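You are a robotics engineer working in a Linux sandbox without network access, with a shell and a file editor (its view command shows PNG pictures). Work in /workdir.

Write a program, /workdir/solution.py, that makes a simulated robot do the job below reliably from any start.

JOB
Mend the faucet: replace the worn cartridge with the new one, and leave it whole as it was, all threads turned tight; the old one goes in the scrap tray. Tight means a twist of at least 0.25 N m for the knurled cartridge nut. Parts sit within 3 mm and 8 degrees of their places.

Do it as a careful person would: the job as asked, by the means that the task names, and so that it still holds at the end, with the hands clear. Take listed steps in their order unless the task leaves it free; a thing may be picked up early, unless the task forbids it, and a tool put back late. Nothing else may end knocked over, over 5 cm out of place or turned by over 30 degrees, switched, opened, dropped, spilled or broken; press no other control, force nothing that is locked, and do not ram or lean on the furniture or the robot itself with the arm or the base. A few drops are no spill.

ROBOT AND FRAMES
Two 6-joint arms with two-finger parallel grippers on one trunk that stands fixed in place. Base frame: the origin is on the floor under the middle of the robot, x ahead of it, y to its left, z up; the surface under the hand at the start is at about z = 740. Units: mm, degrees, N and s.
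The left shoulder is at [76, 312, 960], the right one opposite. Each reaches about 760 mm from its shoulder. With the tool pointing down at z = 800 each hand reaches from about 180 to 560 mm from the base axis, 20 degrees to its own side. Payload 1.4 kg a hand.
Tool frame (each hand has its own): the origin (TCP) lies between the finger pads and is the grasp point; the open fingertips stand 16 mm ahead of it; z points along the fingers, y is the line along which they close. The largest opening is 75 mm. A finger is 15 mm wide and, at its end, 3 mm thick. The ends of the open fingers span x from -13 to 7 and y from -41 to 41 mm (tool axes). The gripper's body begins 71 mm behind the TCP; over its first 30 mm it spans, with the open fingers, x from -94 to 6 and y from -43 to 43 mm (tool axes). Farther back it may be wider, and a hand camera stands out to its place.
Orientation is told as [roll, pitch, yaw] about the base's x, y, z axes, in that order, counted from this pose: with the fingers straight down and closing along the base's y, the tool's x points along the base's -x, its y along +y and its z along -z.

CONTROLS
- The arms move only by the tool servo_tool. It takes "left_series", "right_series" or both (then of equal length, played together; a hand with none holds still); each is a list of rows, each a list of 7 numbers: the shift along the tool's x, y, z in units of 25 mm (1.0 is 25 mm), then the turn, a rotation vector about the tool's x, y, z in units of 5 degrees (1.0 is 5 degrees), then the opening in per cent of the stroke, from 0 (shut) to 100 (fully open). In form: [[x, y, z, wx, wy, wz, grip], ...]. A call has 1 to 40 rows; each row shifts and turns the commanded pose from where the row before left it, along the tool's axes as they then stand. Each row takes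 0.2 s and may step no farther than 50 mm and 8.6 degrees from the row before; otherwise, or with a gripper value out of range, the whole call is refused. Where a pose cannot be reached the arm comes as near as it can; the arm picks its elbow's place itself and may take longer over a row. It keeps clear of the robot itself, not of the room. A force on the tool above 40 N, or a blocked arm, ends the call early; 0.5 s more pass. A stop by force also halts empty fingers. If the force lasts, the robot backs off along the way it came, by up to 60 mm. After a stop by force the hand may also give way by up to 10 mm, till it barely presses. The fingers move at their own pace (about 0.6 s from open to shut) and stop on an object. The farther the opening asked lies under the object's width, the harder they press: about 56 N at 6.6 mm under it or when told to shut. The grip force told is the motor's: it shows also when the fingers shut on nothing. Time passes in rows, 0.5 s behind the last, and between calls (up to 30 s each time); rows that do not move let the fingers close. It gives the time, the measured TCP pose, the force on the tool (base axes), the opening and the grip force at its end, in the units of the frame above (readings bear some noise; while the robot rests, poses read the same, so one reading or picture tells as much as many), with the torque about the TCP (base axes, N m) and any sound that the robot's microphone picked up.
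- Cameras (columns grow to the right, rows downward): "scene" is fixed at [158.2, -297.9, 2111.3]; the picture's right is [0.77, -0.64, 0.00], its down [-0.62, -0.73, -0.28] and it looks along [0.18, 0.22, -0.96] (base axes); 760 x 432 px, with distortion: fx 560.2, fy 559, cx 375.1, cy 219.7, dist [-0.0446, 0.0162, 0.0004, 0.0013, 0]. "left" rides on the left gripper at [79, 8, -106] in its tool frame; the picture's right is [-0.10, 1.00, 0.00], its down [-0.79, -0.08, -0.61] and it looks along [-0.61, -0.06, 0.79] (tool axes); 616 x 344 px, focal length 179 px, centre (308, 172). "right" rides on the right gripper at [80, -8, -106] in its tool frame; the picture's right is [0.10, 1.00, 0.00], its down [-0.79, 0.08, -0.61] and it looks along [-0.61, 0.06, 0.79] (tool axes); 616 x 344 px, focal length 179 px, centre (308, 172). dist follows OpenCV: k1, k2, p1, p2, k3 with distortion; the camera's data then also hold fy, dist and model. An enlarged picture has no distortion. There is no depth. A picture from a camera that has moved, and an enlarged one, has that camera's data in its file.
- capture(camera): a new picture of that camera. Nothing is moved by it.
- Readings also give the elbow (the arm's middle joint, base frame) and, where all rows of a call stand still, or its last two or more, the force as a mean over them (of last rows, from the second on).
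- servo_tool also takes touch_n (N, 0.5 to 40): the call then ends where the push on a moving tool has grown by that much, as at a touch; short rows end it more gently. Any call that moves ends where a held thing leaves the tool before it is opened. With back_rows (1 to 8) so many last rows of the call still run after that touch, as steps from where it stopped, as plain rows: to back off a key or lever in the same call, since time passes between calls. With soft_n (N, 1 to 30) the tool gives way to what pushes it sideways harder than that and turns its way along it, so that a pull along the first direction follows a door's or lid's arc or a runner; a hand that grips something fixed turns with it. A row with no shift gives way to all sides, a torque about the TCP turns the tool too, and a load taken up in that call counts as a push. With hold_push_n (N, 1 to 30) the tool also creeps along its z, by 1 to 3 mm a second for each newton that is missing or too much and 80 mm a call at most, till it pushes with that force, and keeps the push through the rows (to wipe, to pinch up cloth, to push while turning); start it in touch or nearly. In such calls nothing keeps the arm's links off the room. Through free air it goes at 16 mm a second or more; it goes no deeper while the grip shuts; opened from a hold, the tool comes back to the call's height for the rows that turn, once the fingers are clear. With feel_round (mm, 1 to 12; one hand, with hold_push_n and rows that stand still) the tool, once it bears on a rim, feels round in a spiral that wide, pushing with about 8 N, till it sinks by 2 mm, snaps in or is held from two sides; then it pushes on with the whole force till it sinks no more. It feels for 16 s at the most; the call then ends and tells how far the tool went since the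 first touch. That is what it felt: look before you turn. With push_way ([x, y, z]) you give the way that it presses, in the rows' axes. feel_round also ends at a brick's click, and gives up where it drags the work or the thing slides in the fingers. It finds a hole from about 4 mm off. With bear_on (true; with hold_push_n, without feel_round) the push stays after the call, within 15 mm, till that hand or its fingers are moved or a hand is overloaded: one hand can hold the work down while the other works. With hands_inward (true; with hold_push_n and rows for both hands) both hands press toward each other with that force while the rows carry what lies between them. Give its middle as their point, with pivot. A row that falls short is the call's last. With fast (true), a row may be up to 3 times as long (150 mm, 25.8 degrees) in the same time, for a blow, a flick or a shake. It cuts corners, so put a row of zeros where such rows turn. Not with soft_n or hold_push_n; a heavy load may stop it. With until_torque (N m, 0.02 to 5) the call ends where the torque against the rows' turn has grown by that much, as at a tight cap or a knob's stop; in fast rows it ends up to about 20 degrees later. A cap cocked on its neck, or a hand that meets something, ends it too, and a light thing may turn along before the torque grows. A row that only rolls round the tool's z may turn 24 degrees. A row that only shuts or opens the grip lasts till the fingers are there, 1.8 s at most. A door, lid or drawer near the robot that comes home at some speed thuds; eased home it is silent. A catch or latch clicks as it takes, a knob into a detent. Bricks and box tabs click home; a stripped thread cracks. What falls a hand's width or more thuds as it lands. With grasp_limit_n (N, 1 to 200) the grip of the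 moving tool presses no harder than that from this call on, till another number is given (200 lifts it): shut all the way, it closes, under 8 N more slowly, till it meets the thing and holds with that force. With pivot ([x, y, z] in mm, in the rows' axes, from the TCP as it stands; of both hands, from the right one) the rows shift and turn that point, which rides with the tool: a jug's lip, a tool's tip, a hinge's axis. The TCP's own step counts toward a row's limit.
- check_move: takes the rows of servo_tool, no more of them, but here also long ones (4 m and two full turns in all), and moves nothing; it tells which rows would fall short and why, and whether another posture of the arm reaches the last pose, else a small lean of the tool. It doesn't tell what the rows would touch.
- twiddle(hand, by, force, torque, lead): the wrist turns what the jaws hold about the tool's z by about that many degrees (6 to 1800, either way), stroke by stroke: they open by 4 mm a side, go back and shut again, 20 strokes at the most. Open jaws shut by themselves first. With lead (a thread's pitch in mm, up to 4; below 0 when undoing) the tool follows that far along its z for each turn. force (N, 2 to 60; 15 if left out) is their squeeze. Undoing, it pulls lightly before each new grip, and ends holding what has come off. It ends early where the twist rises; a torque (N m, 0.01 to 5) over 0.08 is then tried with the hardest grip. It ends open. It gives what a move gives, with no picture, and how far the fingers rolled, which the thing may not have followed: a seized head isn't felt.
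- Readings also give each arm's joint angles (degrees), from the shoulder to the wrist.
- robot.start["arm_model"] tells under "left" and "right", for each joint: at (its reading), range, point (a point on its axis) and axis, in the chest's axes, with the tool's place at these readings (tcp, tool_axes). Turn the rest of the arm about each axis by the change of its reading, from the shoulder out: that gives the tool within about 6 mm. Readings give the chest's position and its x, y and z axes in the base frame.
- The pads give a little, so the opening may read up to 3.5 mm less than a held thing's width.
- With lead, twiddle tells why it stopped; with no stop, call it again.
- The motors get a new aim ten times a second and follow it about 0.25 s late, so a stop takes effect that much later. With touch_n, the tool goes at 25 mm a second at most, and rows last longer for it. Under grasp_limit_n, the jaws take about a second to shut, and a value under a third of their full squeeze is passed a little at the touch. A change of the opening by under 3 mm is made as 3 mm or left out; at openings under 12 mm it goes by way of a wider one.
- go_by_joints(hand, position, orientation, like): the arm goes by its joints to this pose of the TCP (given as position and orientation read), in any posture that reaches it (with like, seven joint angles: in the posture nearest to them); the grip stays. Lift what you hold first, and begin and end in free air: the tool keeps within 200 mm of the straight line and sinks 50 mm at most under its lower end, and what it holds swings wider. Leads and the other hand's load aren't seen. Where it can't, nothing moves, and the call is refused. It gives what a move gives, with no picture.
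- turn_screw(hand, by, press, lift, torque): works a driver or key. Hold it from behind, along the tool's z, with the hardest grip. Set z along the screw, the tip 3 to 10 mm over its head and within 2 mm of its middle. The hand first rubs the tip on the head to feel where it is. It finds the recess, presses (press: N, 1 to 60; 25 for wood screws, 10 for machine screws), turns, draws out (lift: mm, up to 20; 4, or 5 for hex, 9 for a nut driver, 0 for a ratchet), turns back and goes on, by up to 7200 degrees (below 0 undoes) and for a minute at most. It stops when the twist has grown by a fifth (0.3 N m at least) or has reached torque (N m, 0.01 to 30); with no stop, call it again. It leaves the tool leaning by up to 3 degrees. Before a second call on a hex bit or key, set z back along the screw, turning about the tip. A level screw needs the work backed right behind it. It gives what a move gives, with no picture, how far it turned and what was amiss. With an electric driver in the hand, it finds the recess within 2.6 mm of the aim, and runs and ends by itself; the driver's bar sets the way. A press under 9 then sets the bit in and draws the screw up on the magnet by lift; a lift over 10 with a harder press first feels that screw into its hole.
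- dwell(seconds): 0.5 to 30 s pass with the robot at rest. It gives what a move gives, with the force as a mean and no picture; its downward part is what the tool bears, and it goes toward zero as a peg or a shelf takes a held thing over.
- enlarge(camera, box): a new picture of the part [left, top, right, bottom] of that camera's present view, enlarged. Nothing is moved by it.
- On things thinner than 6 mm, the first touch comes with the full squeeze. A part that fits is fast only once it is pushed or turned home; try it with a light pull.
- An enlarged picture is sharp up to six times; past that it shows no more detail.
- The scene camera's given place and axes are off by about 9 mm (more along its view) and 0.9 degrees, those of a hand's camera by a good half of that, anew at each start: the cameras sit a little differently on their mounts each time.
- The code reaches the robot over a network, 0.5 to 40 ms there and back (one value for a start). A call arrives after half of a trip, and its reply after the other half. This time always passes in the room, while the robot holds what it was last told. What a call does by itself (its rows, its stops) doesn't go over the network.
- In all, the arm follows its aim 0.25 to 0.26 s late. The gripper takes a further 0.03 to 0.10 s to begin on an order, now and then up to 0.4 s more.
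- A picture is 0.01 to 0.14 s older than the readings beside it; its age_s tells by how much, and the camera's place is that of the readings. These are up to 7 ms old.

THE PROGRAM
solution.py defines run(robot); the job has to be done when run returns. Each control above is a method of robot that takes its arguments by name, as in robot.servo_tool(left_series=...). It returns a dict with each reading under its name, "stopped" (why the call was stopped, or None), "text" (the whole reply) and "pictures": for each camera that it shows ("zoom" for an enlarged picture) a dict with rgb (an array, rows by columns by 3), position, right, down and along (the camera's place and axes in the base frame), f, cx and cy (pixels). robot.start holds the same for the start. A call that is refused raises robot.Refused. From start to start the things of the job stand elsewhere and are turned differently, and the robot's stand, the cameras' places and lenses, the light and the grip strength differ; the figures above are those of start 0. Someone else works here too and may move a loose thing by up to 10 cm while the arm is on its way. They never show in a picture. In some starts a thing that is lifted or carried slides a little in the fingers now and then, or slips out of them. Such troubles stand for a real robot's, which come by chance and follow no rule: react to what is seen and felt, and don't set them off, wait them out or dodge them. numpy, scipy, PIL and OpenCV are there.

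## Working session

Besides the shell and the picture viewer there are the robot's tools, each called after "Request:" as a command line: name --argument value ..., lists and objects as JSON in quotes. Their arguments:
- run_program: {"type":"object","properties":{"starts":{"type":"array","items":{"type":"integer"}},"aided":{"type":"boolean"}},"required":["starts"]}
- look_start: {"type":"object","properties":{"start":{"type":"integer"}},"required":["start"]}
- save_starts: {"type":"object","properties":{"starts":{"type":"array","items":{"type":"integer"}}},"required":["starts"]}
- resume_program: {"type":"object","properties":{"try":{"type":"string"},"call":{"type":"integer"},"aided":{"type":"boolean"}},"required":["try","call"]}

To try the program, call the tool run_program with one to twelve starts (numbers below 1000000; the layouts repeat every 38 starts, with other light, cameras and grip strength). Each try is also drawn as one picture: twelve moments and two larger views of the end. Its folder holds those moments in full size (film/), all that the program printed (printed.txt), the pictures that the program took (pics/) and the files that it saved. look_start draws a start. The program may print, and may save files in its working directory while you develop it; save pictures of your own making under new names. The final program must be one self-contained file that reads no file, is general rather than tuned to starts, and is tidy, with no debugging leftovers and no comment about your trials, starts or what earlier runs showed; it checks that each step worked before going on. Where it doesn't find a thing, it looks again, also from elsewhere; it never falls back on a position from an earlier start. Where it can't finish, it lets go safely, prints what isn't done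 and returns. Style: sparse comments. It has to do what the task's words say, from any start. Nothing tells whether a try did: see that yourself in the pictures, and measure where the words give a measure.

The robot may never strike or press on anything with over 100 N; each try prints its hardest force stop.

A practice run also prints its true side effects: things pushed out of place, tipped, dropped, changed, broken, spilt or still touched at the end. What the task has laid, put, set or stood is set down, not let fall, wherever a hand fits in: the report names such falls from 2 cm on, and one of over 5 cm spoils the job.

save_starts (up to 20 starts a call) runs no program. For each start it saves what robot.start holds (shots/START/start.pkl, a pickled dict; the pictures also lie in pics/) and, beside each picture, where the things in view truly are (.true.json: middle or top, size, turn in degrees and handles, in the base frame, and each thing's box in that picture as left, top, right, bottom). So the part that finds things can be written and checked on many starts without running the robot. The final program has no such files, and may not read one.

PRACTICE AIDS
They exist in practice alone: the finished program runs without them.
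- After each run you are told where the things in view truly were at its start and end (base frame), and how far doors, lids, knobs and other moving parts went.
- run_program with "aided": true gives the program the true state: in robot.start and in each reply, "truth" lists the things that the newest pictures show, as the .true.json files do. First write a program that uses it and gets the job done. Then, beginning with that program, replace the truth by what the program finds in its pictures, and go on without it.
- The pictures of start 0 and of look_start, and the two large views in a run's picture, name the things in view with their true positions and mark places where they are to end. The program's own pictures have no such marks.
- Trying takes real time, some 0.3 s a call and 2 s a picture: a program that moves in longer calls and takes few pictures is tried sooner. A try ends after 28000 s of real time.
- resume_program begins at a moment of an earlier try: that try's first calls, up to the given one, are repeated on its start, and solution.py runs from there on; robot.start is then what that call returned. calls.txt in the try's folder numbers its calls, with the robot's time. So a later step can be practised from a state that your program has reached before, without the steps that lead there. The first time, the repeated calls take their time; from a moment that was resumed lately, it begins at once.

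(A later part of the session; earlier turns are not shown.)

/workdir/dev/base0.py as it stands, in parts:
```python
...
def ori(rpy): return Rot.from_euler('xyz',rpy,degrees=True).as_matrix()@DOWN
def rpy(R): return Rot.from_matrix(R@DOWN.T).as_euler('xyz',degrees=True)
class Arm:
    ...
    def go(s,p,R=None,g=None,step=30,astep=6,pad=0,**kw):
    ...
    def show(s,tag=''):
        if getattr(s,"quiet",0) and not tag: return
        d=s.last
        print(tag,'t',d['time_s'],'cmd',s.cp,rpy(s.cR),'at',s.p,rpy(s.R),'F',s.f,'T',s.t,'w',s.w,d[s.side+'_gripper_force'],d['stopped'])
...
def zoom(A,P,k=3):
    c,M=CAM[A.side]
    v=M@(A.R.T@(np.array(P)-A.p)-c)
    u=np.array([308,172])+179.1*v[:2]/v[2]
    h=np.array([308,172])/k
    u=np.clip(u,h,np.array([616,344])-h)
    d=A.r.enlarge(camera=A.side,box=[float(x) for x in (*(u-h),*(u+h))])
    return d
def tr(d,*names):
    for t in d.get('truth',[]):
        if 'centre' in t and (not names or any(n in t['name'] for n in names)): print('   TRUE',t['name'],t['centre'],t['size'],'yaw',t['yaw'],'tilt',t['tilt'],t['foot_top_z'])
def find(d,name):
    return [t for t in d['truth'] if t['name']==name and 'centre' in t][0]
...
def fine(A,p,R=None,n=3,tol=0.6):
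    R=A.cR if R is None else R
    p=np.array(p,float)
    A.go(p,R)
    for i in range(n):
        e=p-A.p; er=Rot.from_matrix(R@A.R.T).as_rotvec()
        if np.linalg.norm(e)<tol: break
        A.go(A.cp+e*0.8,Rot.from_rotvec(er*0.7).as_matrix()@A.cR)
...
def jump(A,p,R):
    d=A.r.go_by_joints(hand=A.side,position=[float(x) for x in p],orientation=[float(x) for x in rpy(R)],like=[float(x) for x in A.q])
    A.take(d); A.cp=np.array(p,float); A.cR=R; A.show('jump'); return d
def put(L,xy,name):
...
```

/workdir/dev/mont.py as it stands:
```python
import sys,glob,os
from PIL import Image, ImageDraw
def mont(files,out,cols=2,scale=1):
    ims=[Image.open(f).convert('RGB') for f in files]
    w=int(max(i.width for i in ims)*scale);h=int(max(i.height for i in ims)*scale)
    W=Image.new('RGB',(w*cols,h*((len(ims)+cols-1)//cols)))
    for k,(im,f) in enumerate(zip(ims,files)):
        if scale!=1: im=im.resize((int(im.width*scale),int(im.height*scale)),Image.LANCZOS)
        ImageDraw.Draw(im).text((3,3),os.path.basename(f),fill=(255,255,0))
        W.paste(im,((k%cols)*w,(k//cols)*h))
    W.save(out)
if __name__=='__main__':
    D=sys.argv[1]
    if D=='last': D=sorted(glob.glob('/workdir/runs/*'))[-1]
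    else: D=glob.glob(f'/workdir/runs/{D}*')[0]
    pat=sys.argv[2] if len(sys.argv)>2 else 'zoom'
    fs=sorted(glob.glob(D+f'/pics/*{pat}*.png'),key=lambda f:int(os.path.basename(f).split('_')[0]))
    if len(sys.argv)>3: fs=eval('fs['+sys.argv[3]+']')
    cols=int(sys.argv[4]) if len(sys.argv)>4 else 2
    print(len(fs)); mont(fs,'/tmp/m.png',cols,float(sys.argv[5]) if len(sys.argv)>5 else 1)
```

View /tmp/m1.png

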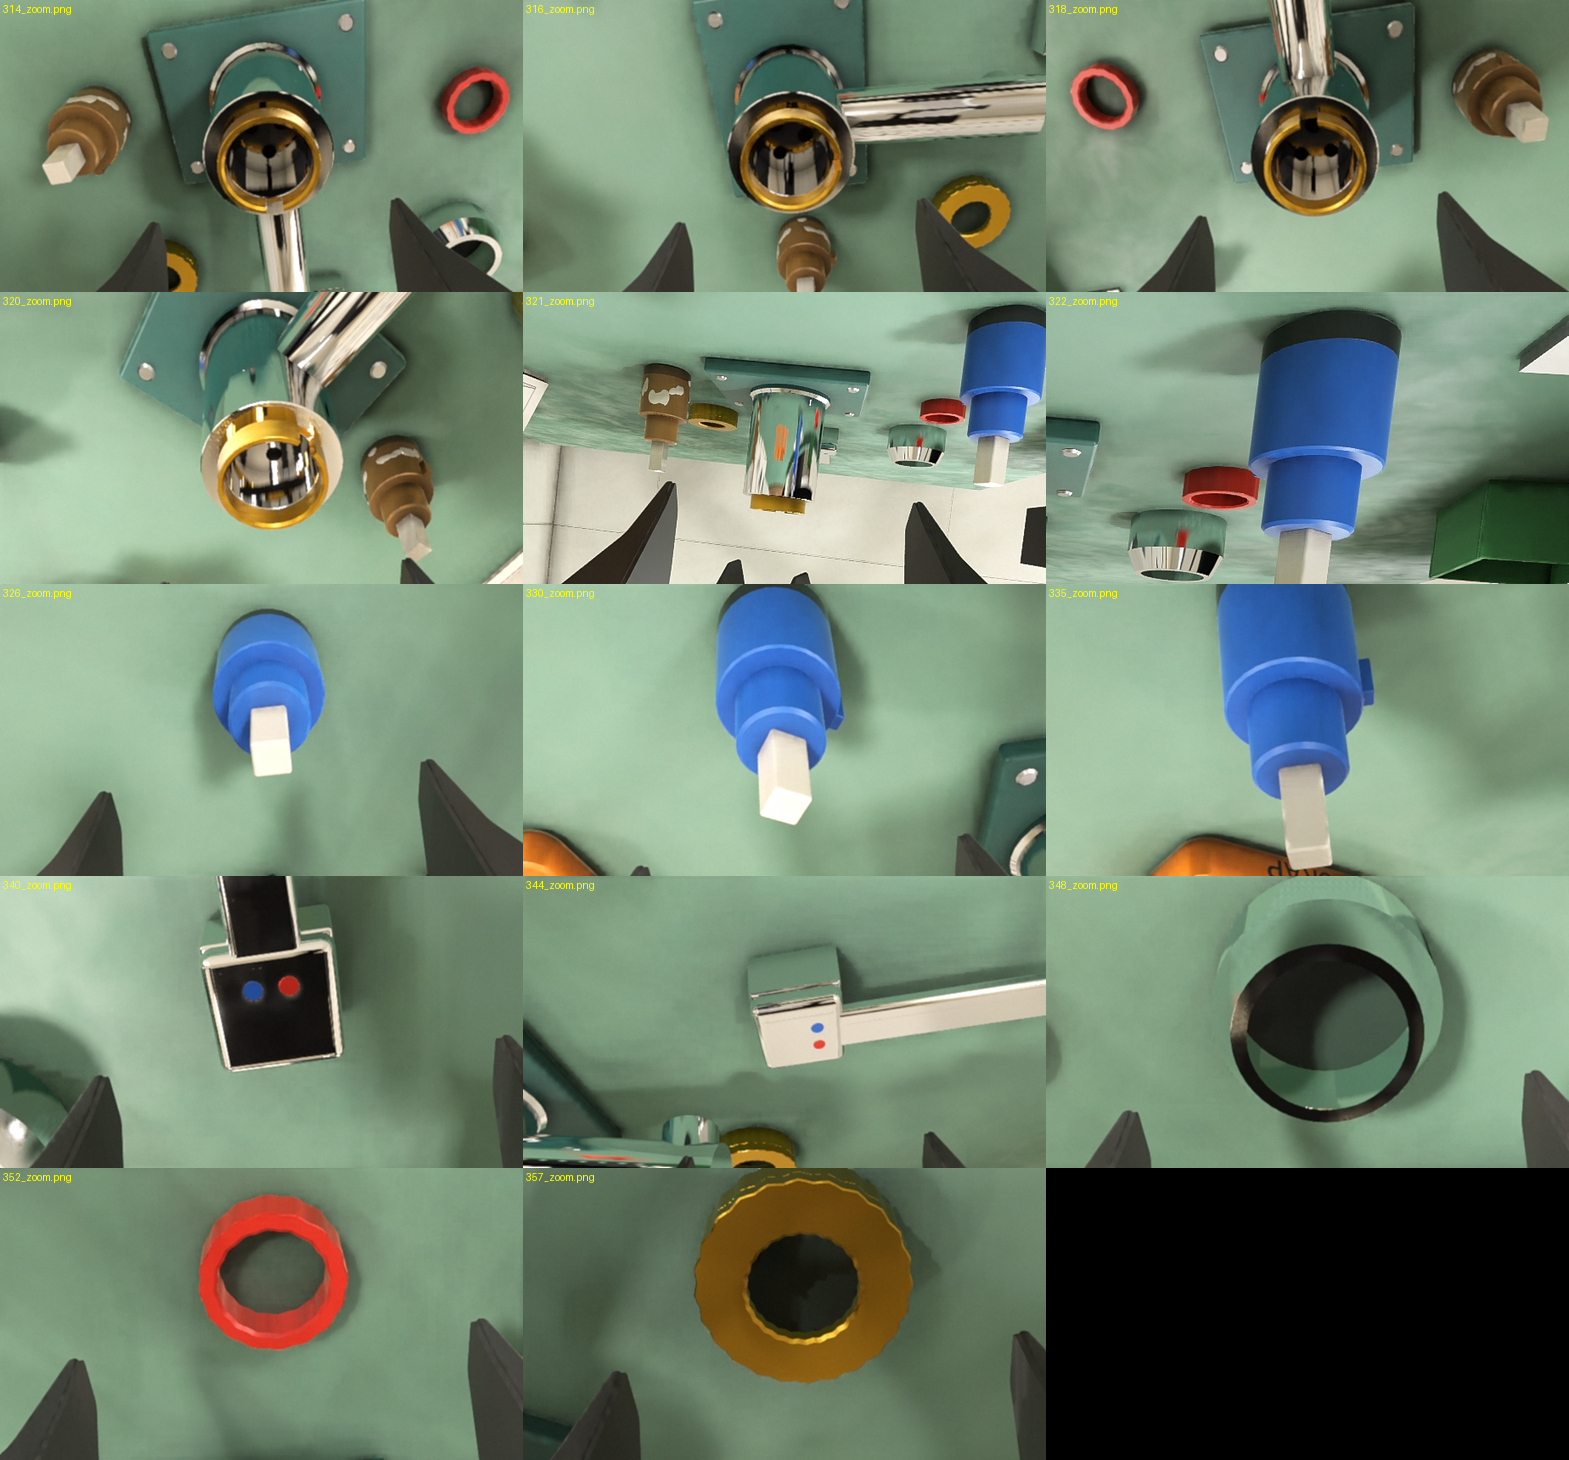

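View /tmp/m2.png

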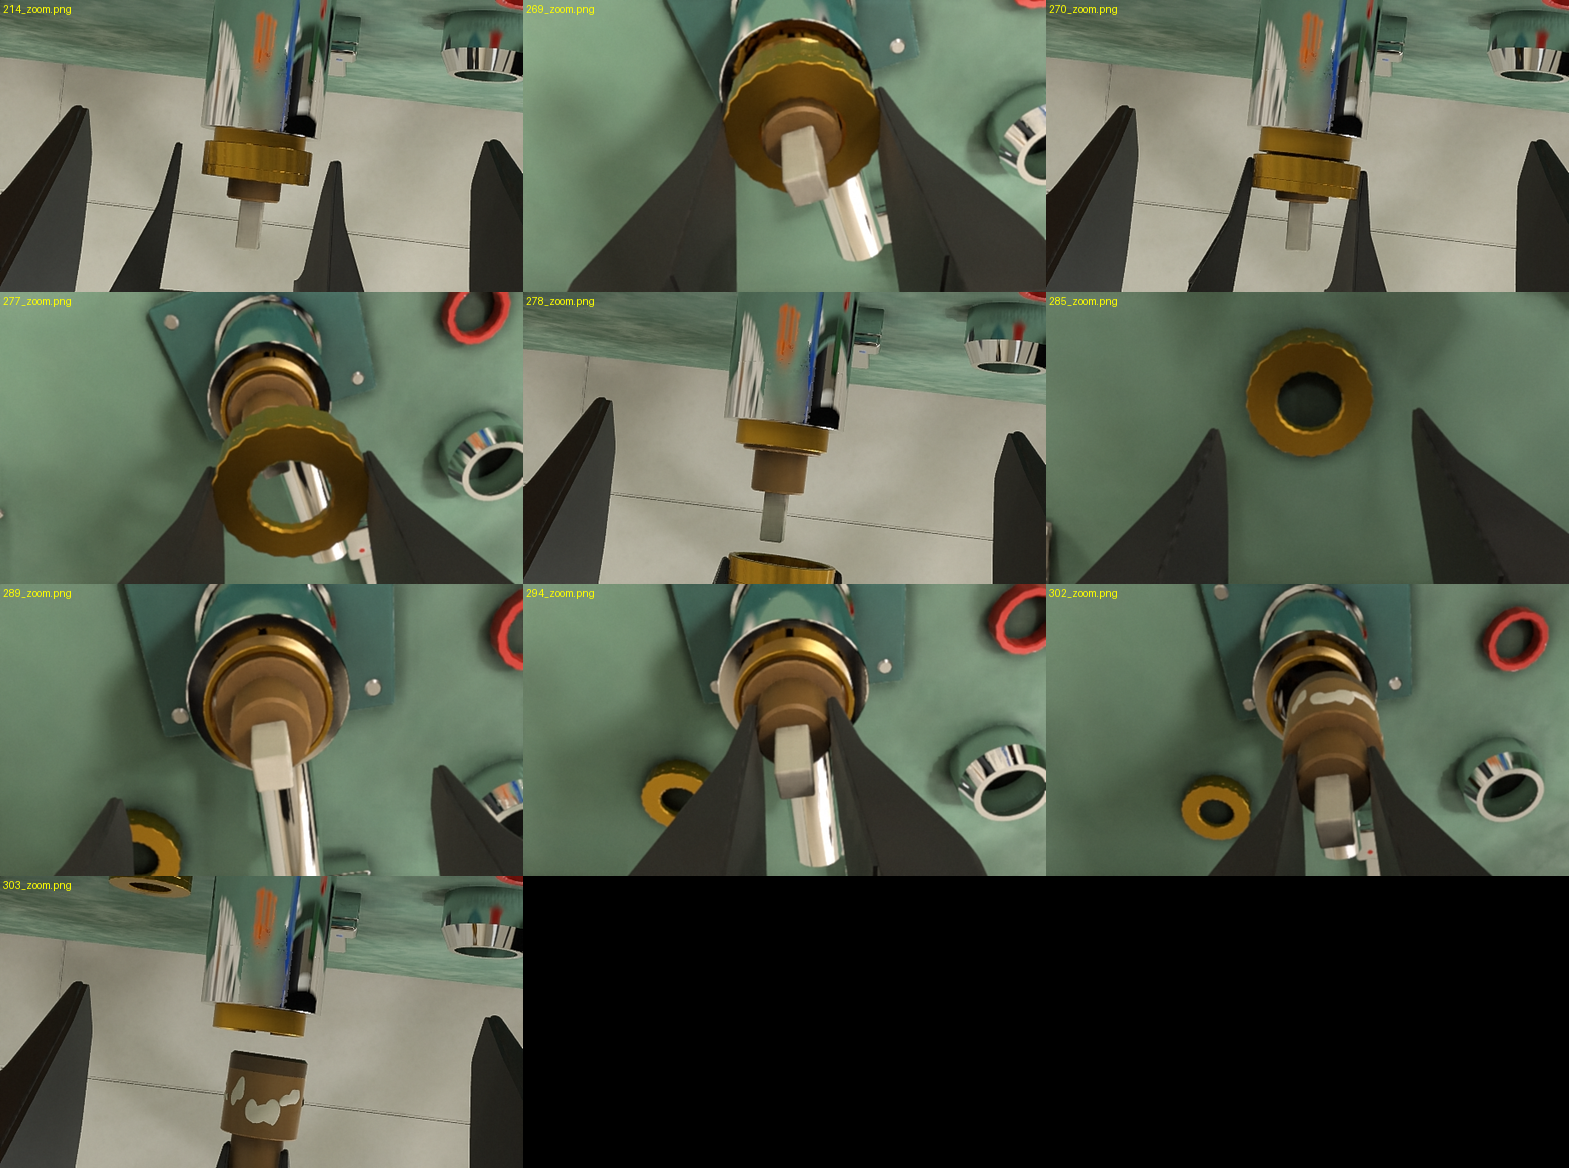

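```bash
cd /workdir && python3 - <<'E'
import sys,glob,os
sys.path.insert(0,'dev')
from mont import mont
fs=[]
for r in ('009','010','011','012'):
    D=glob.glob(f'runs/{r}*')[0]
    f=sorted(glob.glob(D+'/pics/*zoom*.png'),key=lambda f:int(os.path.basename(f).split('_')[0]))
    fs+=f if r=='009' else f[1:]
print(len(fs),fs)
mont(fs,'/tmp/m.png',4,0.7)
E
cat shots/5/pics/000_scene.true.json | head -c 2500
```

```text
27 ['runs/009_start5/pics/019_zoom.png', 'runs/009_start5/pics/027_zoom.png', 'runs/009_start5/pics/028_zoom.png', 'runs/009_start5/pics/030_zoom.png', 'runs/009_start5/pics/040_zoom.png', 'runs/009_start5/pics/041_zoom.png', 'runs/010_start5/pics/049_zoom.png', 'runs/010_start5/pics/053_zoom.png', 'runs/010_start5/pics/056_zoom.png', 'runs/010_start5/pics/063_zoom.png', 'runs/010_start5/pics/064_zoom.png', 'runs/010_start5/pics/071_zoom.png', 'runs/010_start5/pics/072_zoom.png', 'runs/011_start5/pics/076_zoom.png', 'runs/011_start5/pics/084_zoom.png', 'runs/011_start5/pics/087_zoom.png', 'runs/011_start5/pics/093_zoom.png', 'runs/011_start5/pics/100_zoom.png', 'runs/011_start5/pics/101_zoom.png', 'runs/012_start5/pics/106_zoom.png', 'runs/012_start5/pics/114_zoom.png', 'runs/012_start5/pics/117_zoom.png', 'runs/012_start5/pics/123_zoom.png', 'runs/012_start5/pics/126_zoom.png', 'runs/012_start5/pics/131_zoom.png', 'runs/012_start5/pics/132_zoom.png', 'runs/012_start5/pics/133_zoom.png']
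{"time_s": 0.0, "things": [{"name": "new cartridge", "centre": [315.0, 111.0, 778.0], "size": [35.0, 38.0, 76.0], "yaw": 149.0, "tilt": 0, "foot_top_z": [740.0, 816.0], "box": [301, 246, 320, 267]}, {"name": "heat limit ring", "centre": [425.0, 230.0, 848.0], "size": [32.0, 32.0, 11.0], "yaw": -180.0, "tilt": 0, "foot_top_z": [843.0, 854.0], "box": [298, 166, 315, 173]}, {"name": "faucet lever", "centre": [425.0, 266.0, 872.0], "size": [30.0, 101.0, 24.0], "yaw": -180.0, "tilt": 3, "foot_top_z": [858.0, 887.0], "box": [271, 127, 317, 174]}, {"name": "faucet dome", "centre": [425.0, 230.0, 842.0], "size": [53.0, 53.0, 32.0], "yaw": -180.0, "tilt": 0, "foot_top_z": [826.0, 858.0], "box": [292, 153, 322, 183]}, {"name": "scrap tray", "top": [453.0, -28.0, 744.0], "size": [120.0, 90.0], "yaw": -166.0}, {"name": "bleach cup", "centre": [180.0, 240.0, 756.0], "size": [56.0, 53.0, 32.0], "yaw": -82.0, "tilt": 0, "foot_top_z": [740.0, 772.0], "box": [201, 237, 240, 277]}, {"name": "scrap tray", "centre": [453.0, -28.0, 751.0], "size": [130.0, 100.0, 22.0], "yaw": -166.0, "tilt": 0, "foot_top_z": [740.0, 762.0], "box": [373, 221, 444, 298]}, {"name": "cup cover", "centre": [240.0, 40.0, 749.0], "size": [140.0, 53.0, 18.0], "yaw": -86.0, "tilt": 0, "foot_top_z": [740.0, 758.0], "box": [274, 275, 343, 343]}]}
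```

View /tmp/m.png

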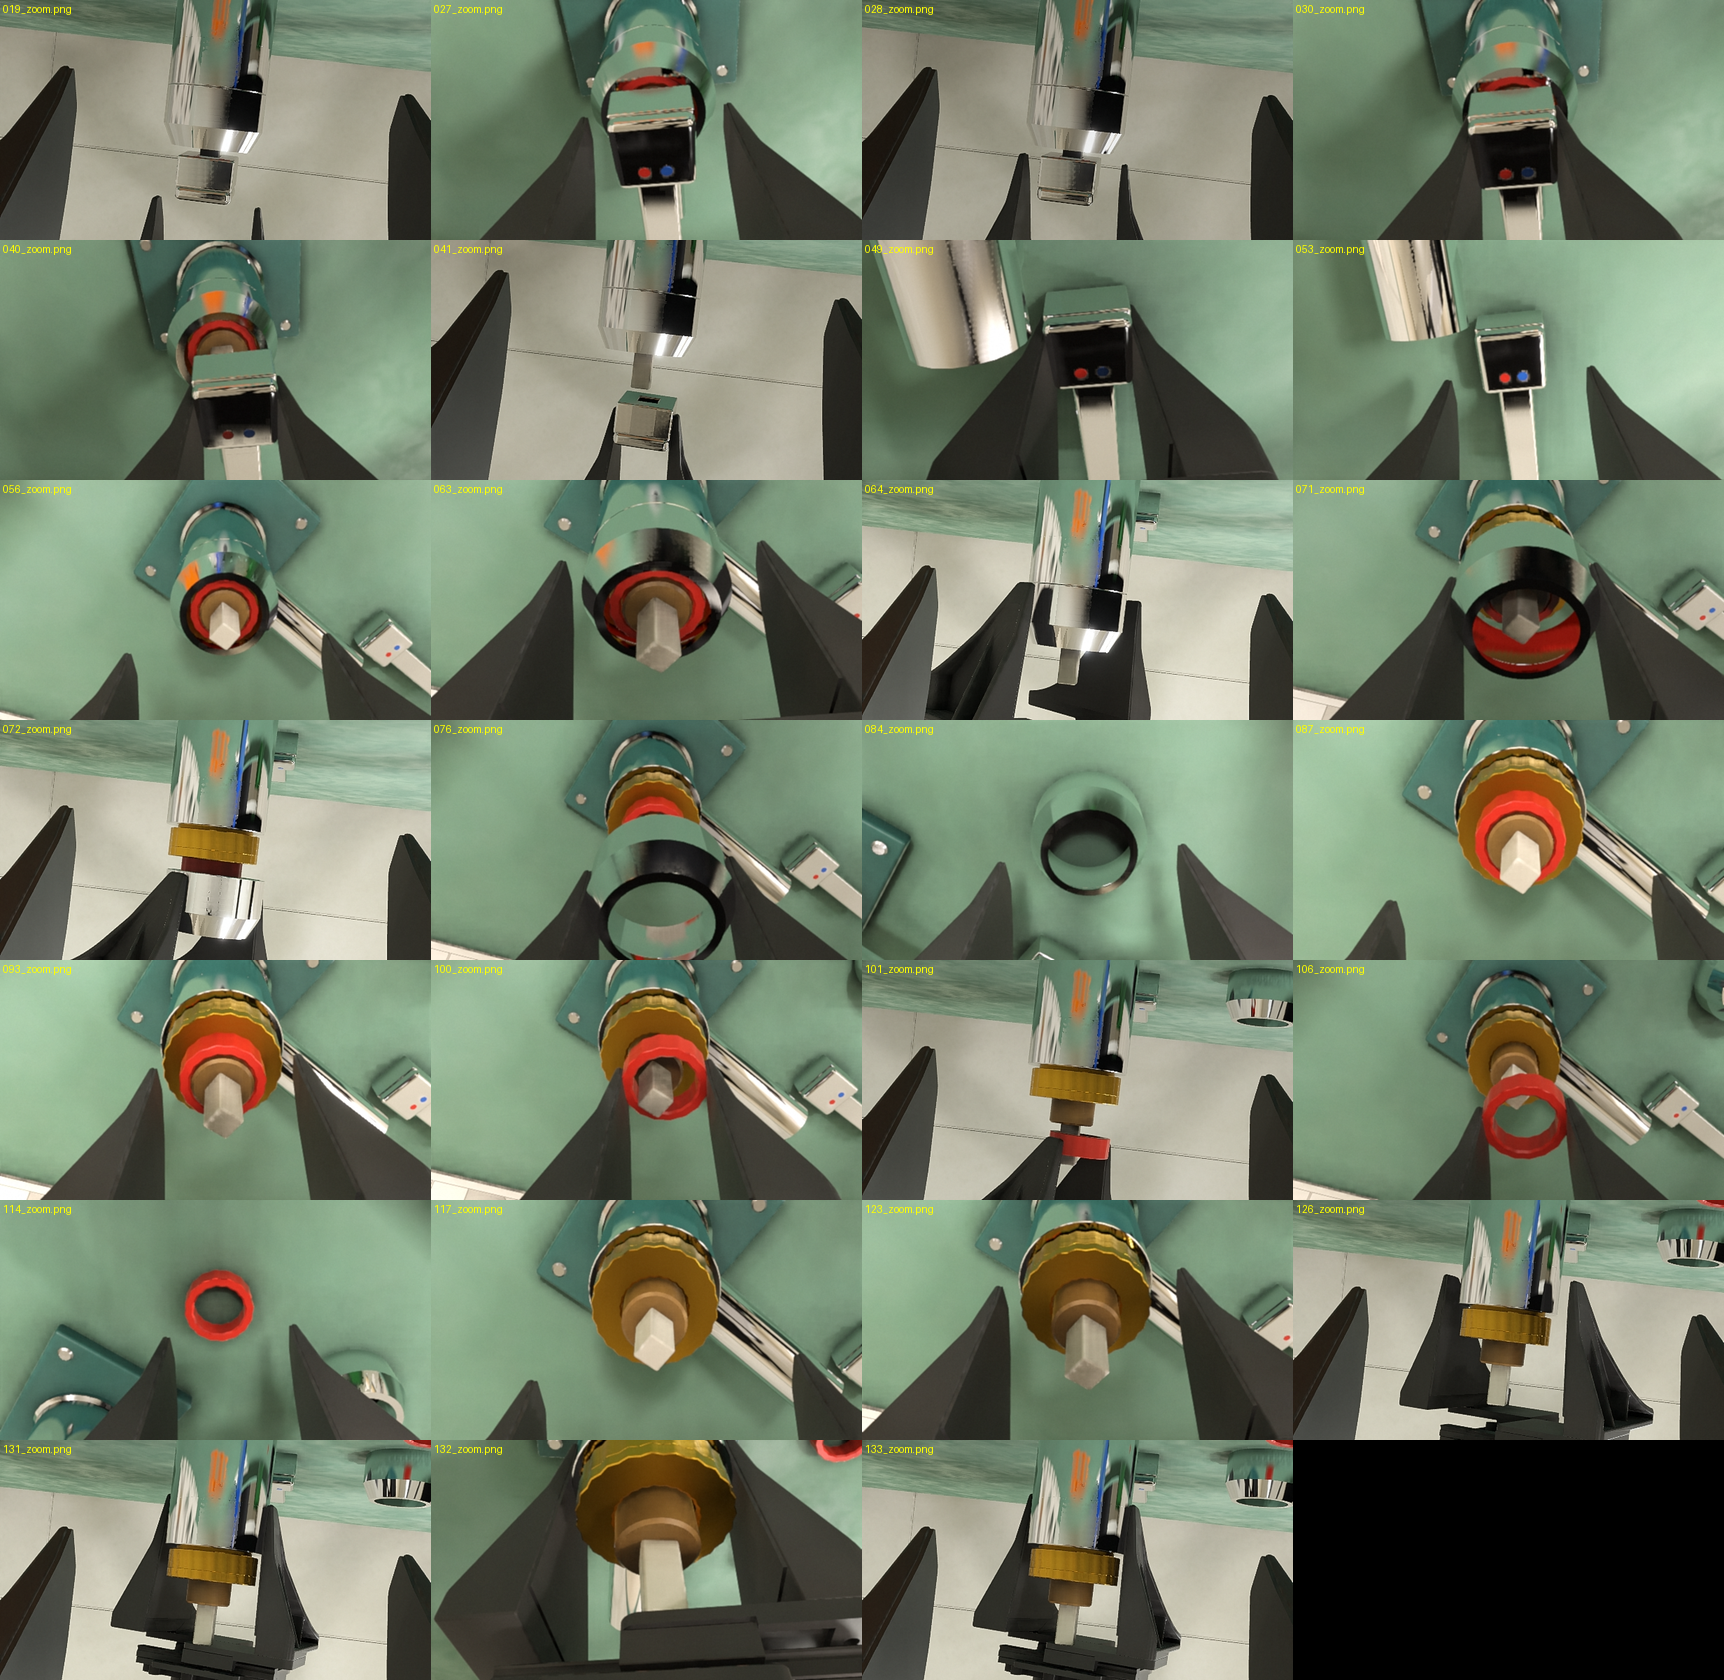

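```bash
cd /workdir && cat > /tmp/run.py <<'E'
def tilt(yaw,t): return ori([0,0,yaw])@Rot.from_euler('y',t,degrees=True).as_matrix()
def run(robot):
    L=Arm(robot,'left'); Rr=Arm(robot,'right'); L.quiet=1; Rr.quiet=1
    F=np.array([425,230,0.])
    L.go(L.cp*[1,1,0]+[0,0,900])
    C=np.array([315,111,0.])
    jump(L,C+[0,0,880],ori([0,0,14]))
    fine(L,C+[0,0,830]); fine(L,C+[0,0,797],n=2)
    d=zoom(L,C+[0,0,780],3); tr(d,'new')
    d=L.go(L.cp,g=0,pad=3); L.show('grip'); tr(d,'new')
    L.go(L.cp+[0,0,150])
    d=L.go(F+[0,0,930],ori([0,0,45])); 
    fine(L,F+[0,0,900]); 
    d=zoom(L,F+[0,0,850],3); tr(d,'new'); L.show('hover')
    Rr.go(Rr.cp+[0,150,-40]+np.array([30,30,30]))
    d=zoom(Rr,F+[0,0,840],6); tr(d,'new'); Rr.show('R')
E
cat dev/base0.py /tmp/run.py > solution.py
```

```text
(no output)
```

Request:
resume_program --try "015_start5" --call 307 --aided true

```text
start 5: the program ran to its end; ended at 378 s after 17 calls; force stops 0; side effects: mixer cartridge is still touched; picture: runs/016_start5/film.png
truly, at the start (base frame, mm): new cartridge middle [315.0, 111.0, 778.0], turned 149.0 degrees; heat limit ring middle [425.0, 230.0, 848.0], turned -180.0 degrees; faucet lever middle [425.0, 266.0, 872.0], turned -180.0 degrees; faucet dome middle [425.0, 230.0, 842.0], turned -180.0 degrees; scrap tray top [453.0, -28.0, 744.0], turned -166.0 degrees; bleach cup middle [180.0, 240.0, 756.0], turned -82.0 degrees; scrap tray middle [453.0, -28.0, 751.0], turned -166.0 degrees; cup cover middle [240.0, 40.0, 749.0], turned -86.0 degrees
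truly, at the end (base frame, mm): new cartridge middle [422.0, 229.0, 882.0], turned 179.0 degrees; heat limit ring middle [310.0, 248.0, 745.0], turned 178.0 degrees; faucet lever middle [402.0, 412.0, 752.0], turned -180.0 degrees; knurled cartridge nut middle [512.0, 338.0, 747.0], turned 10.0 degrees; faucet dome middle [311.0, 341.0, 756.0], turned 180.0 degrees; worn cartridge middle [519.0, 229.0, 778.0], turned -179.0 degrees; scrap tray middle [453.0, -28.0, 751.0], turned -166.0 degrees; cup cover middle [240.0, 40.0, 749.0], turned -86.0 degrees; bleach cup middle [180.0, 240.0, 756.0], turned -82.0 degrees; leaflet middle [796.0, 102.0, 873.0], turned -74.0 degrees
jump t 364.3 cmd [315. 111. 880.] [ 0.  0. 14.] at [316.9 109.8 878.4] [-0.1  0.6 14. ] F [ 2.5 -0.9  0. ] T [-0.03  0.08 -0.09] w 74.5 0.1 None
   TRUE new cartridge [315.0, 111.0, 778.0] [35.0, 38.0, 76.0] yaw 149.0 tilt 0 [740.0, 816.0]
grip t 370.9 cmd [312.92 112.44 792.2 ] [ 1.14  0.5  14.07] at [314.7 111.5 796.3] [ 0.6  0.3 13.9] F [0.3 0.9 1.6] T [ 0.01 -0.03  0.02] w 22.7 56.0 None
   TRUE new cartridge [314.0, 115.0, 778.0] [35.0, 38.0, 76.0] yaw 149.0 tilt 0 [740.0, 816.0]
   TRUE new cartridge [422.0, 229.0, 882.0] [35.0, 38.0, 76.0] yaw 179.0 tilt 0 [844.0, 920.0]
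hover t 375.6 cmd [422.92 229.36 897.28] [ 0.08  0.49 45.56] at [425.3 230.1 899.7] [ 0.1 -0.2 44.9] F [-0.8 -0.7  1.3] T [ 0.01 -0.06 -0.03] w 22.7 55.5 None
   TRUE new cartridge [422.0, 229.0, 882.0] [35.0, 38.0, 76.0] yaw 179.0 tilt 0 [844.0, 920.0]
R t 377.6 cmd [421.2  58.2 879.1] [  0.8 -54.4  79.2] at [416.1  53.7 884.4] [  0.8 -54.8  79.7] F [-3.7 -2.7  0. ] T [0.   0.05 0.02] w 75.1 0.1 None
```

```bash
cd /workdir && tail -3 runs/016_start5/calls.txt && cat > /tmp/run.py <<'E'
def run(robot):
    L=Arm(robot,'left'); Rr=Arm(robot,'right'); L.quiet=1; Rr.quiet=1
    F=np.array([425,230,0.])
    R0=ori([0,0,46])
    for off in ((-3,0),(-2,0),(-1,0),(0,0),(1,0),(2,0),(3,0),(0,2),(0,-2)):
        jump(L,F+[0,0,915],R0)
        L.go(L.cp+[0,0,-15])
        for i in range(3):
            d=L.go(L.cp+[0,0,-2]); t=find(d,'new cartridge'); e=F[:2]+off-np.array(t['centre'][:2])
            if i<2: L.go(L.cp+[*e*0.9,0])
        print('OFF',off,t['centre'],t['yaw'],t['tilt'],L.p,L.cp)
        for k in range(3):
            d=L.go(L.cp+[0,0,-8],step=4); t=find(d,'new cartridge')
            print('    ',t['centre'],t['foot_top_z'][0],t['yaw'],t['tilt'],L.p,L.cp-L.p,L.f)
        L.go(L.cp*[1,1,0]+[0,0,925])
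E
cat dev/base0.py /tmp/run.py | sed "s/A.show('jump'); //" > solution.py
```

```text
322 375.6 s enlarge
323 377.6 s servo_tool
324 377.6 s enlarge
```

Request:
resume_program --try "016_start5" --call 324 --aided true

```text
start 5: the program ran to its end; ended at 458 s after 99 calls; force stops 0; side effects: mixer cartridge is still touched; picture: runs/017_start5/film.png
truly, at the start (base frame, mm): new cartridge middle [315.0, 111.0, 778.0], turned 149.0 degrees; heat limit ring middle [425.0, 230.0, 848.0], turned -180.0 degrees; faucet lever middle [425.0, 266.0, 872.0], turned -180.0 degrees; faucet dome middle [425.0, 230.0, 842.0], turned -180.0 degrees; scrap tray top [453.0, -28.0, 744.0], turned -166.0 degrees; bleach cup middle [180.0, 240.0, 756.0], turned -82.0 degrees; scrap tray middle [453.0, -28.0, 751.0], turned -166.0 degrees; cup cover middle [240.0, 40.0, 749.0], turned -86.0 degrees
truly, at the end (base frame, mm): new cartridge middle [425.0, 227.0, 902.0], turned -179.0 degrees; heat limit ring middle [310.0, 248.0, 745.0], turned 178.0 degrees; faucet lever middle [402.0, 412.0, 752.0], turned -180.0 degrees; knurled cartridge nut middle [512.0, 338.0, 747.0], turned 10.0 degrees; faucet dome middle [311.0, 341.0, 756.0], turned 180.0 degrees; worn cartridge middle [519.0, 229.0, 778.0], turned -179.0 degrees; scrap tray top [453.0, -28.0, 744.0], turned -166.0 degrees; scrap tray middle [453.0, -28.0, 751.0], turned -166.0 degrees; cup cover middle [240.0, 40.0, 749.0], turned -86.0 degrees; bleach cup middle [180.0, 240.0, 756.0], turned -82.0 degrees; leaflet middle [796.0, 102.0, 873.0], turned -74.0 degrees
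94. ]
     [426.0, 231.0, 873.0] 835.0 -179.0 1 [429.3 229.8 890.3] [-1.6 -1.6 -4.3] [0.2 0.2 0.5]
     [425.0, 231.0, 864.0] 826.0 -179.0 1 [427.9 230.2 882.1] [-0.2 -2.  -4.1] [0.5 0.3 0.2]
     [425.0, 231.0, 856.0] 818.0 -179.0 1 [428.2 230.  873.7] [-0.5 -1.8 -3.7] [-1.6  0.7  0.7]
OFF (0, 0) [425.0, 231.0, 880.0] -179.0 1 [428.  230.1 897.4] [427.7 228.2 894. ]
     [426.0, 231.0, 873.0] 835.0 -179.0 1 [428.7 230.3 890.5] [-1.  -2.1 -4.5] [-0.5  0.6  1.5]
     [425.0, 231.0, 866.0] 827.0 -179.0 1 [428.  229.9 883.2] [-0.3 -1.7 -5.2] [-0.4  0.1  1. ]
     [425.0, 231.0, 857.0] 818.0 -179.0 1 [428.1 229.6 874.1] [-0.4 -1.4 -4.1] [-1.  -0.4  0. ]
OFF (1, 0) [426.0, 231.0, 880.0] -179.0 1 [429.3 230.4 897.8] [427.7 228.2 894. ]
     [427.0, 231.0, 873.0] 835.0 -179.0 1 [429.5 230.1 890.5] [-1.8 -1.9 -4.5] [0.2 0.4 0.9]
     [425.0, 231.0, 865.0] 826.0 -179.0 1 [428.4 230.6 882.2] [-0.7 -2.4 -4.2] [0.8 0.2 0.9]
     [425.0, 231.0, 857.0] 818.0 -179.0 1 [427.9 230.7 874.2] [-0.2 -2.5 -4.2] [-3.4  1.1  0.4]
OFF (2, 0) [425.0, 231.0, 877.0] -179.0 1 [428.1 230.4 894.7] [431.3 228.2 894. ]
     [429.0, 230.0, 874.0] 836.0 -179.0 1 [432.2 229.5 891.6] [-0.9 -1.3 -5.6] [0.3 0.5 3. ]
     [429.0, 230.0, 874.0] 836.0 -179.0 1 [432.4 229.6 891.2] [ -1.1  -1.4 -13.2] [4.7 0.  8.1]
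     [429.0, 231.0, 874.0] 836.0 -179.0 1 [432.2 229.7 890.4] [ -0.9  -1.5 -20.4] [ 1.7  2.5 11.7]
OFF (3, 0) [430.0, 230.0, 878.0] -179.0 0 [432.8 229.6 896.2] [434.  228.2 894. ]
     [434.0, 230.0, 874.0] 836.0 -179.0 1 [436.3 229.3 891.6] [-2.3 -1.1 -5.6] [0.9 0.4 2.2]
     [433.0, 230.0, 874.0] 836.0 -179.0 1 [436.5 229.3 891.2] [ -2.5  -1.1 -13.2] [3.6 1.1 7.4]
     [433.0, 230.0, 874.0] 836.0 -179.0 1 [436.1 229.2 890.9] [ -2.1  -1.  -20.9] [4.1 0.6 9.7]
OFF (0, 2) [426.0, 230.0, 879.0] -179.0 0 [429.  230.9 896.4] [430.4 231.8 894. ]
     [430.0, 230.0, 874.0] 836.0 -179.0 1 [432.5 230.4 891.4] [-2.1  1.4 -5.4] [ 1.8 -0.3  3.5]
     [430.0, 230.0, 874.0] 836.0 -179.0 1 [432.6 230.3 891.1] [ -2.2   1.5 -13.1] [3.7 1.3 7.2]
     [429.0, 230.0, 874.0] 835.0 -179.0 1 [432.4 230.9 890.5] [ -2.    0.9 -20.5] [ 1.8  0.7 11.1]
OFF (0, -2) [425.0, 228.0, 880.0] -179.0 0 [427.5 227.1 897.5] [427.7 227.3 894. ]
     [427.0, 227.0, 874.0] 836.0 -179.0 1 [429.3 226.7 891.3] [-1.6  0.6 -5.3] [0.8 0.6 3.2]
     [427.0, 227.0, 874.0] 836.0 -179.0 1 [429.5 226.6 891. ] [ -1.8   0.7 -13. ] [3.6 2.1 6.7]
     [426.0, 227.0, 874.0] 836.0 -179.0 1 [429.8 226.9 890.7] [ -2.1   0.4 -20.7] [1.7 1.2 9.3]
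```

```bash
cd /workdir && head -16 runs/017_start5/printed.txt; tail -3 runs/017_start5/calls.txt
```

```text
OFF (-3, 0) [421.0, 230.0, 877.0] -180.0 0 [424.6 230.8 894.2] [425.  230.9 894. ]
     [424.0, 230.0, 872.0] 834.0 -180.0 1 [426.8 231.1 889.9] [-1.8 -0.2 -3.9] [ 2.  -0.4  2.2]
     [424.0, 231.0, 865.0] 826.0 -180.0 1 [426.8 232.  882.3] [-1.8 -1.1 -4.3] [-0.5  0.6  1.8]
     [424.0, 231.0, 856.0] 818.0 -180.0 1 [427.  231.7 874. ] [-2.  -0.8 -4. ] [ 0.8 -1.1  0.2]
OFF (-2, 0) [423.0, 231.0, 879.0] -179.0 1 [425.8 229.9 896.8] [425.  228.2 894. ]
     [424.0, 231.0, 873.0] 835.0 -179.0 1 [426.9 229.9 890.7] [-1.9 -1.7 -4.7] [1.2 0.6 0.8]
     [424.0, 231.0, 865.0] 826.0 -179.0 1 [426.9 230.3 882.3] [-1.9 -2.1 -4.3] [0.9 0.3 1.1]
     [424.0, 231.0, 857.0] 818.0 -179.0 1 [427.  230.1 874.5] [-2.  -1.9 -4.5] [1.1 0.3 0.7]
OFF (-1, 0) [424.0, 231.0, 879.0] -179.0 1 [427.1 229.8 896.9] [427.7 228.2 894. ]
     [426.0, 231.0, 873.0] 835.0 -179.0 1 [429.3 229.8 890.3] [-1.6 -1.6 -4.3] [0.2 0.2 0.5]
     [425.0, 231.0, 864.0] 826.0 -179.0 1 [427.9 230.2 882.1] [-0.2 -2.  -4.1] [0.5 0.3 0.2]
     [425.0, 231.0, 856.0] 818.0 -179.0 1 [428.2 230.  873.7] [-0.5 -1.8 -3.7] [-1.6  0.7  0.7]
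OFF (0, 0) [425.0, 231.0, 880.0] -179.0 1 [428.  230.1 897.4] [427.7 228.2 894. ]
     [426.0, 231.0, 873.0] 835.0 -179.0 1 [428.7 230.3 890.5] [-1.  -2.1 -4.5] [-0.5  0.6  1.5]
     [425.0, 231.0, 866.0] 827.0 -179.0 1 [428.  229.9 883.2] [-0.3 -1.7 -5.2] [-0.4  0.1  1. ]
     [425.0, 231.0, 857.0] 818.0 -179.0 1 [428.1 229.6 874.1] [-0.4 -1.4 -4.1] [-1.  -0.4  0. ]
421 455.9 s servo_tool
422 456.9 s servo_tool
423 457.8 s servo_tool
```

```bash
cd /workdir && cat > /tmp/run.py <<'E'
def run(robot):
    L=Arm(robot,'left'); Rr=Arm(robot,'right'); L.quiet=1; Rr.quiet=1
    F=np.array([425,230,0.])
    R0=ori([0,0,46])
    def sh(d,tag,name='new cartridge'):
        t=find(d,name); print(tag,t['centre'],t['foot_top_z'][0],t['yaw'],t['tilt'],L.p,rpy(L.R)[2].round(1),L.cp-L.p,L.f,L.t[2])
    jump(L,F+[0,0,915],R0)
    L.go([425,229,894])
    d=L.go([427,229,870],step=4); sh(d,'in')
    for dy in (-20,20):
        L.go([427,229,872],ori([0,0,46+dy]))
        d=L.go([427,229,846],step=4); sh(d,'down')
        if dy<0: zoom(L,F+[0,0,840],5); zoom(Rr,F+[0,0,840],6)
        for k in range(8):
            d=L.go(L.cp,ori([0,0,46+dy-np.sign(dy)*4*(k+1)])); sh(d,'  w')
        L.go([427,229,885],R0)
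    L.go([427,229,846],step=4); sh(d,'down')
    zoom(L,F+[0,0,840],5); zoom(Rr,F+[0,0,840],6)
    L.go(L.cp+[0,0,8]); L.go(L.cp,g=70,pad=2); d=L.go(L.cp+[0,0,60]); sh(d,'free')
    zoom(L,F+[0,0,840],5)
E
cat dev/base0.py /tmp/run.py | sed "s/A.show('jump'); //" > solution.py
```

```text
(no output)
```

Request:
resume_program --try "016_start5" --call 324 --aided true

```text
start 5: the program ran to its end; ended at 408 s after 34 calls; force stops 0; side effects: none; picture: runs/018_start5/film.png
truly, at the start (base frame, mm): new cartridge middle [315.0, 111.0, 778.0], turned 149.0 degrees; heat limit ring middle [425.0, 230.0, 848.0], turned -180.0 degrees; faucet lever middle [425.0, 266.0, 872.0], turned -180.0 degrees; faucet dome middle [425.0, 230.0, 842.0], turned -180.0 degrees; scrap tray top [453.0, -28.0, 744.0], turned -166.0 degrees; bleach cup middle [180.0, 240.0, 756.0], turned -82.0 degrees; scrap tray middle [453.0, -28.0, 751.0], turned -166.0 degrees; cup cover middle [240.0, 40.0, 749.0], turned -86.0 degrees
truly, at the end (base frame, mm): new cartridge middle [425.0, 231.0, 840.0], turned -177.0 degrees; heat limit ring middle [310.0, 248.0, 745.0], turned 178.0 degrees; faucet lever middle [402.0, 412.0, 752.0], turned -180.0 degrees; knurled cartridge nut middle [512.0, 338.0, 747.0], turned 10.0 degrees; faucet dome middle [311.0, 341.0, 756.0], turned 180.0 degrees; worn cartridge middle [519.0, 229.0, 778.0], turned -179.0 degrees; scrap tray middle [453.0, -28.0, 751.0], turned -166.0 degrees; cup cover middle [240.0, 40.0, 749.0], turned -86.0 degrees; bleach cup middle [180.0, 240.0, 756.0], turned -82.0 degrees; leaflet middle [796.0, 102.0, 873.0], turned -74.0 degrees
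in [425.0, 231.0, 857.0] 818.0 -180.0 1 [427.9 230.9 874.2] 45.8 [-0.9 -1.9 -4.2] [ 1.  -0.6  1.1] -0.04
down [425.0, 232.0, 849.0] 811.0 161.0 1 [428.3 229.8 865.5] 26.4 [ -1.3  -0.8 -19.5] [ 3.3 -0.5  9.7] 0.02
  w [425.0, 231.0, 849.0] 810.0 164.0 1 [428.4 230.4 865.6] 29.0 [ -1.4  -1.4 -19.6] [ 4.  -0.2 10.1] -0.11
  w [425.0, 230.0, 849.0] 810.0 167.0 1 [428.2 230.3 865.3] 32.8 [ -1.2  -1.3 -19.3] [0.2 0.7 9.3] -0.1
  w [425.0, 230.0, 849.0] 810.0 171.0 1 [428.4 230.6 865.2] 36.4 [ -1.4  -1.6 -19.2] [ 2.3  0.6 11.6] -0.14
  w [425.0, 230.0, 849.0] 810.0 175.0 2 [428.1 230.5 865.2] 40.4 [ -1.1  -1.5 -19.2] [ 0.6  1.7 10. ] -0.12
  w [425.0, 231.0, 840.0] 802.0 180.0 1 [427.7 230.1 857.1] 45.1 [ -0.7  -1.1 -11.1] [-1.5  2.   5.6] -0.09
  w [425.0, 231.0, 840.0] 802.0 -177.0 1 [428.3 231.3 857.2] 48.9 [ -1.3  -2.3 -11.2] [0.4 0.8 5.9] -0.09
  w [425.0, 231.0, 840.0] 802.0 -175.0 0 [428.6 231.1 857.3] 51.3 [ -1.6  -2.1 -11.3] [3.6 0.3 5.3] -0.38
  w [425.0, 231.0, 840.0] 802.0 -175.0 0 [428.6 231.6 857. ] 54.7 [ -1.6  -2.6 -11. ] [2.  0.  6.5] -0.41
down [425.0, 231.0, 849.0] 811.0 -165.0 0 [427.5 230.8 865.1] 65.3 [ -0.5  -1.8 -19.1] [ 2.6  1.  11.3] -0.05
  w [424.0, 231.0, 849.0] 811.0 -167.0 0 [427.1 230.4 865.1] 63.0 [ -0.1  -1.4 -19.1] [-2.2  0.9  8.9] 0.16
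  w [424.0, 231.0, 849.0] 811.0 -171.0 0 [427.1 230.7 865.1] 58.9 [ -0.1  -1.7 -19.1] [-4.1  1.5  7.6] 0.18
  w [424.0, 231.0, 849.0] 811.0 -174.0 1 [427.  230.7 865.3] 55.1 [  0.   -1.7 -19.3] [-3.2  1.   7.8] 0.1
  w [425.0, 231.0, 840.0] 802.0 -179.0 0 [427.2 230.3 856.5] 51.0 [ -0.2  -1.3 -10.5] [-0.6  0.4  0.2] 0.04
  w [425.0, 231.0, 840.0] 802.0 177.0 0 [427.5 230.  856.6] 47.1 [ -0.5  -1.  -10.6] [-3.   0.6  3. ] 0.1
  w [425.0, 231.0, 840.0] 802.0 176.0 0 [427.1 230.1 856.6] 45.1 [ -0.1  -1.1 -10.6] [-2.9  0.8  4. ] 0.42
  w [425.0, 231.0, 840.0] 802.0 175.0 0 [427.3 230.  856.4] 41.9 [ -0.3  -1.  -10.4] [-3.7  0.3  2.9] 0.52
  w [425.0, 231.0, 840.0] 802.0 175.0 0 [427.1 229.9 856.3] 37.4 [ -0.1  -0.9 -10.3] [-3.4  1.7  3.6] 0.4
down [425.0, 231.0, 840.0] 802.0 175.0 0 [428.2 230.9 856.5] 45.6 [ -1.2  -1.9 -10.5] [1.2 1.  5.1] -0.02
free [425.0, 231.0, 840.0] 802.0 -177.0 0 [424.8 230.9 906.3] 45.8 [ 2.2 -1.9  7.7] [-0.6  0.3 -1.8] -0.06
```

```bash
cd /workdir && head -14 runs/018_start5/printed.txt; tail -2 runs/018_start5/calls.txt; python3 dev/mont.py last zoom 1: 3 0.9
```

```text
in [425.0, 231.0, 857.0] 818.0 -180.0 1 [427.9 230.9 874.2] 45.8 [-0.9 -1.9 -4.2] [ 1.  -0.6  1.1] -0.04
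down [425.0, 232.0, 849.0] 811.0 161.0 1 [428.3 229.8 865.5] 26.4 [ -1.3  -0.8 -19.5] [ 3.3 -0.5  9.7] 0.02
  w [425.0, 231.0, 849.0] 810.0 164.0 1 [428.4 230.4 865.6] 29.0 [ -1.4  -1.4 -19.6] [ 4.  -0.2 10.1] -0.11
  w [425.0, 230.0, 849.0] 810.0 167.0 1 [428.2 230.3 865.3] 32.8 [ -1.2  -1.3 -19.3] [0.2 0.7 9.3] -0.1
  w [425.0, 230.0, 849.0] 810.0 171.0 1 [428.4 230.6 865.2] 36.4 [ -1.4  -1.6 -19.2] [ 2.3  0.6 11.6] -0.14
  w [425.0, 230.0, 849.0] 810.0 175.0 2 [428.1 230.5 865.2] 40.4 [ -1.1  -1.5 -19.2] [ 0.6  1.7 10. ] -0.12
  w [425.0, 231.0, 840.0] 802.0 180.0 1 [427.7 230.1 857.1] 45.1 [ -0.7  -1.1 -11.1] [-1.5  2.   5.6] -0.09
  w [425.0, 231.0, 840.0] 802.0 -177.0 1 [428.3 231.3 857.2] 48.9 [ -1.3  -2.3 -11.2] [0.4 0.8 5.9] -0.09
  w [425.0, 231.0, 840.0] 802.0 -175.0 0 [428.6 231.1 857.3] 51.3 [ -1.6  -2.1 -11.3] [3.6 0.3 5.3] -0.38
  w [425.0, 231.0, 840.0] 802.0 -175.0 0 [428.6 231.6 857. ] 54.7 [ -1.6  -2.6 -11. ] [2.  0.  6.5] -0.41
down [425.0, 231.0, 849.0] 811.0 -165.0 0 [427.5 230.8 865.1] 65.3 [ -0.5  -1.8 -19.1] [ 2.6  1.  11.3] -0.05
  w [424.0, 231.0, 849.0] 811.0 -167.0 0 [427.1 230.4 865.1] 63.0 [ -0.1  -1.4 -19.1] [-2.2  0.9  8.9] 0.16
  w [424.0, 231.0, 849.0] 811.0 -171.0 0 [427.1 230.7 865.1] 58.9 [ -0.1  -1.7 -19.1] [-4.1  1.5  7.6] 0.18
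  w [424.0, 231.0, 849.0] 811.0 -174.0 1 [427.  230.7 865.3] 55.1 [  0.   -1.7 -19.3] [-3.2  1.   7.8] 0.1
357 407.5 s servo_tool
358 407.5 s enlarge
5
```

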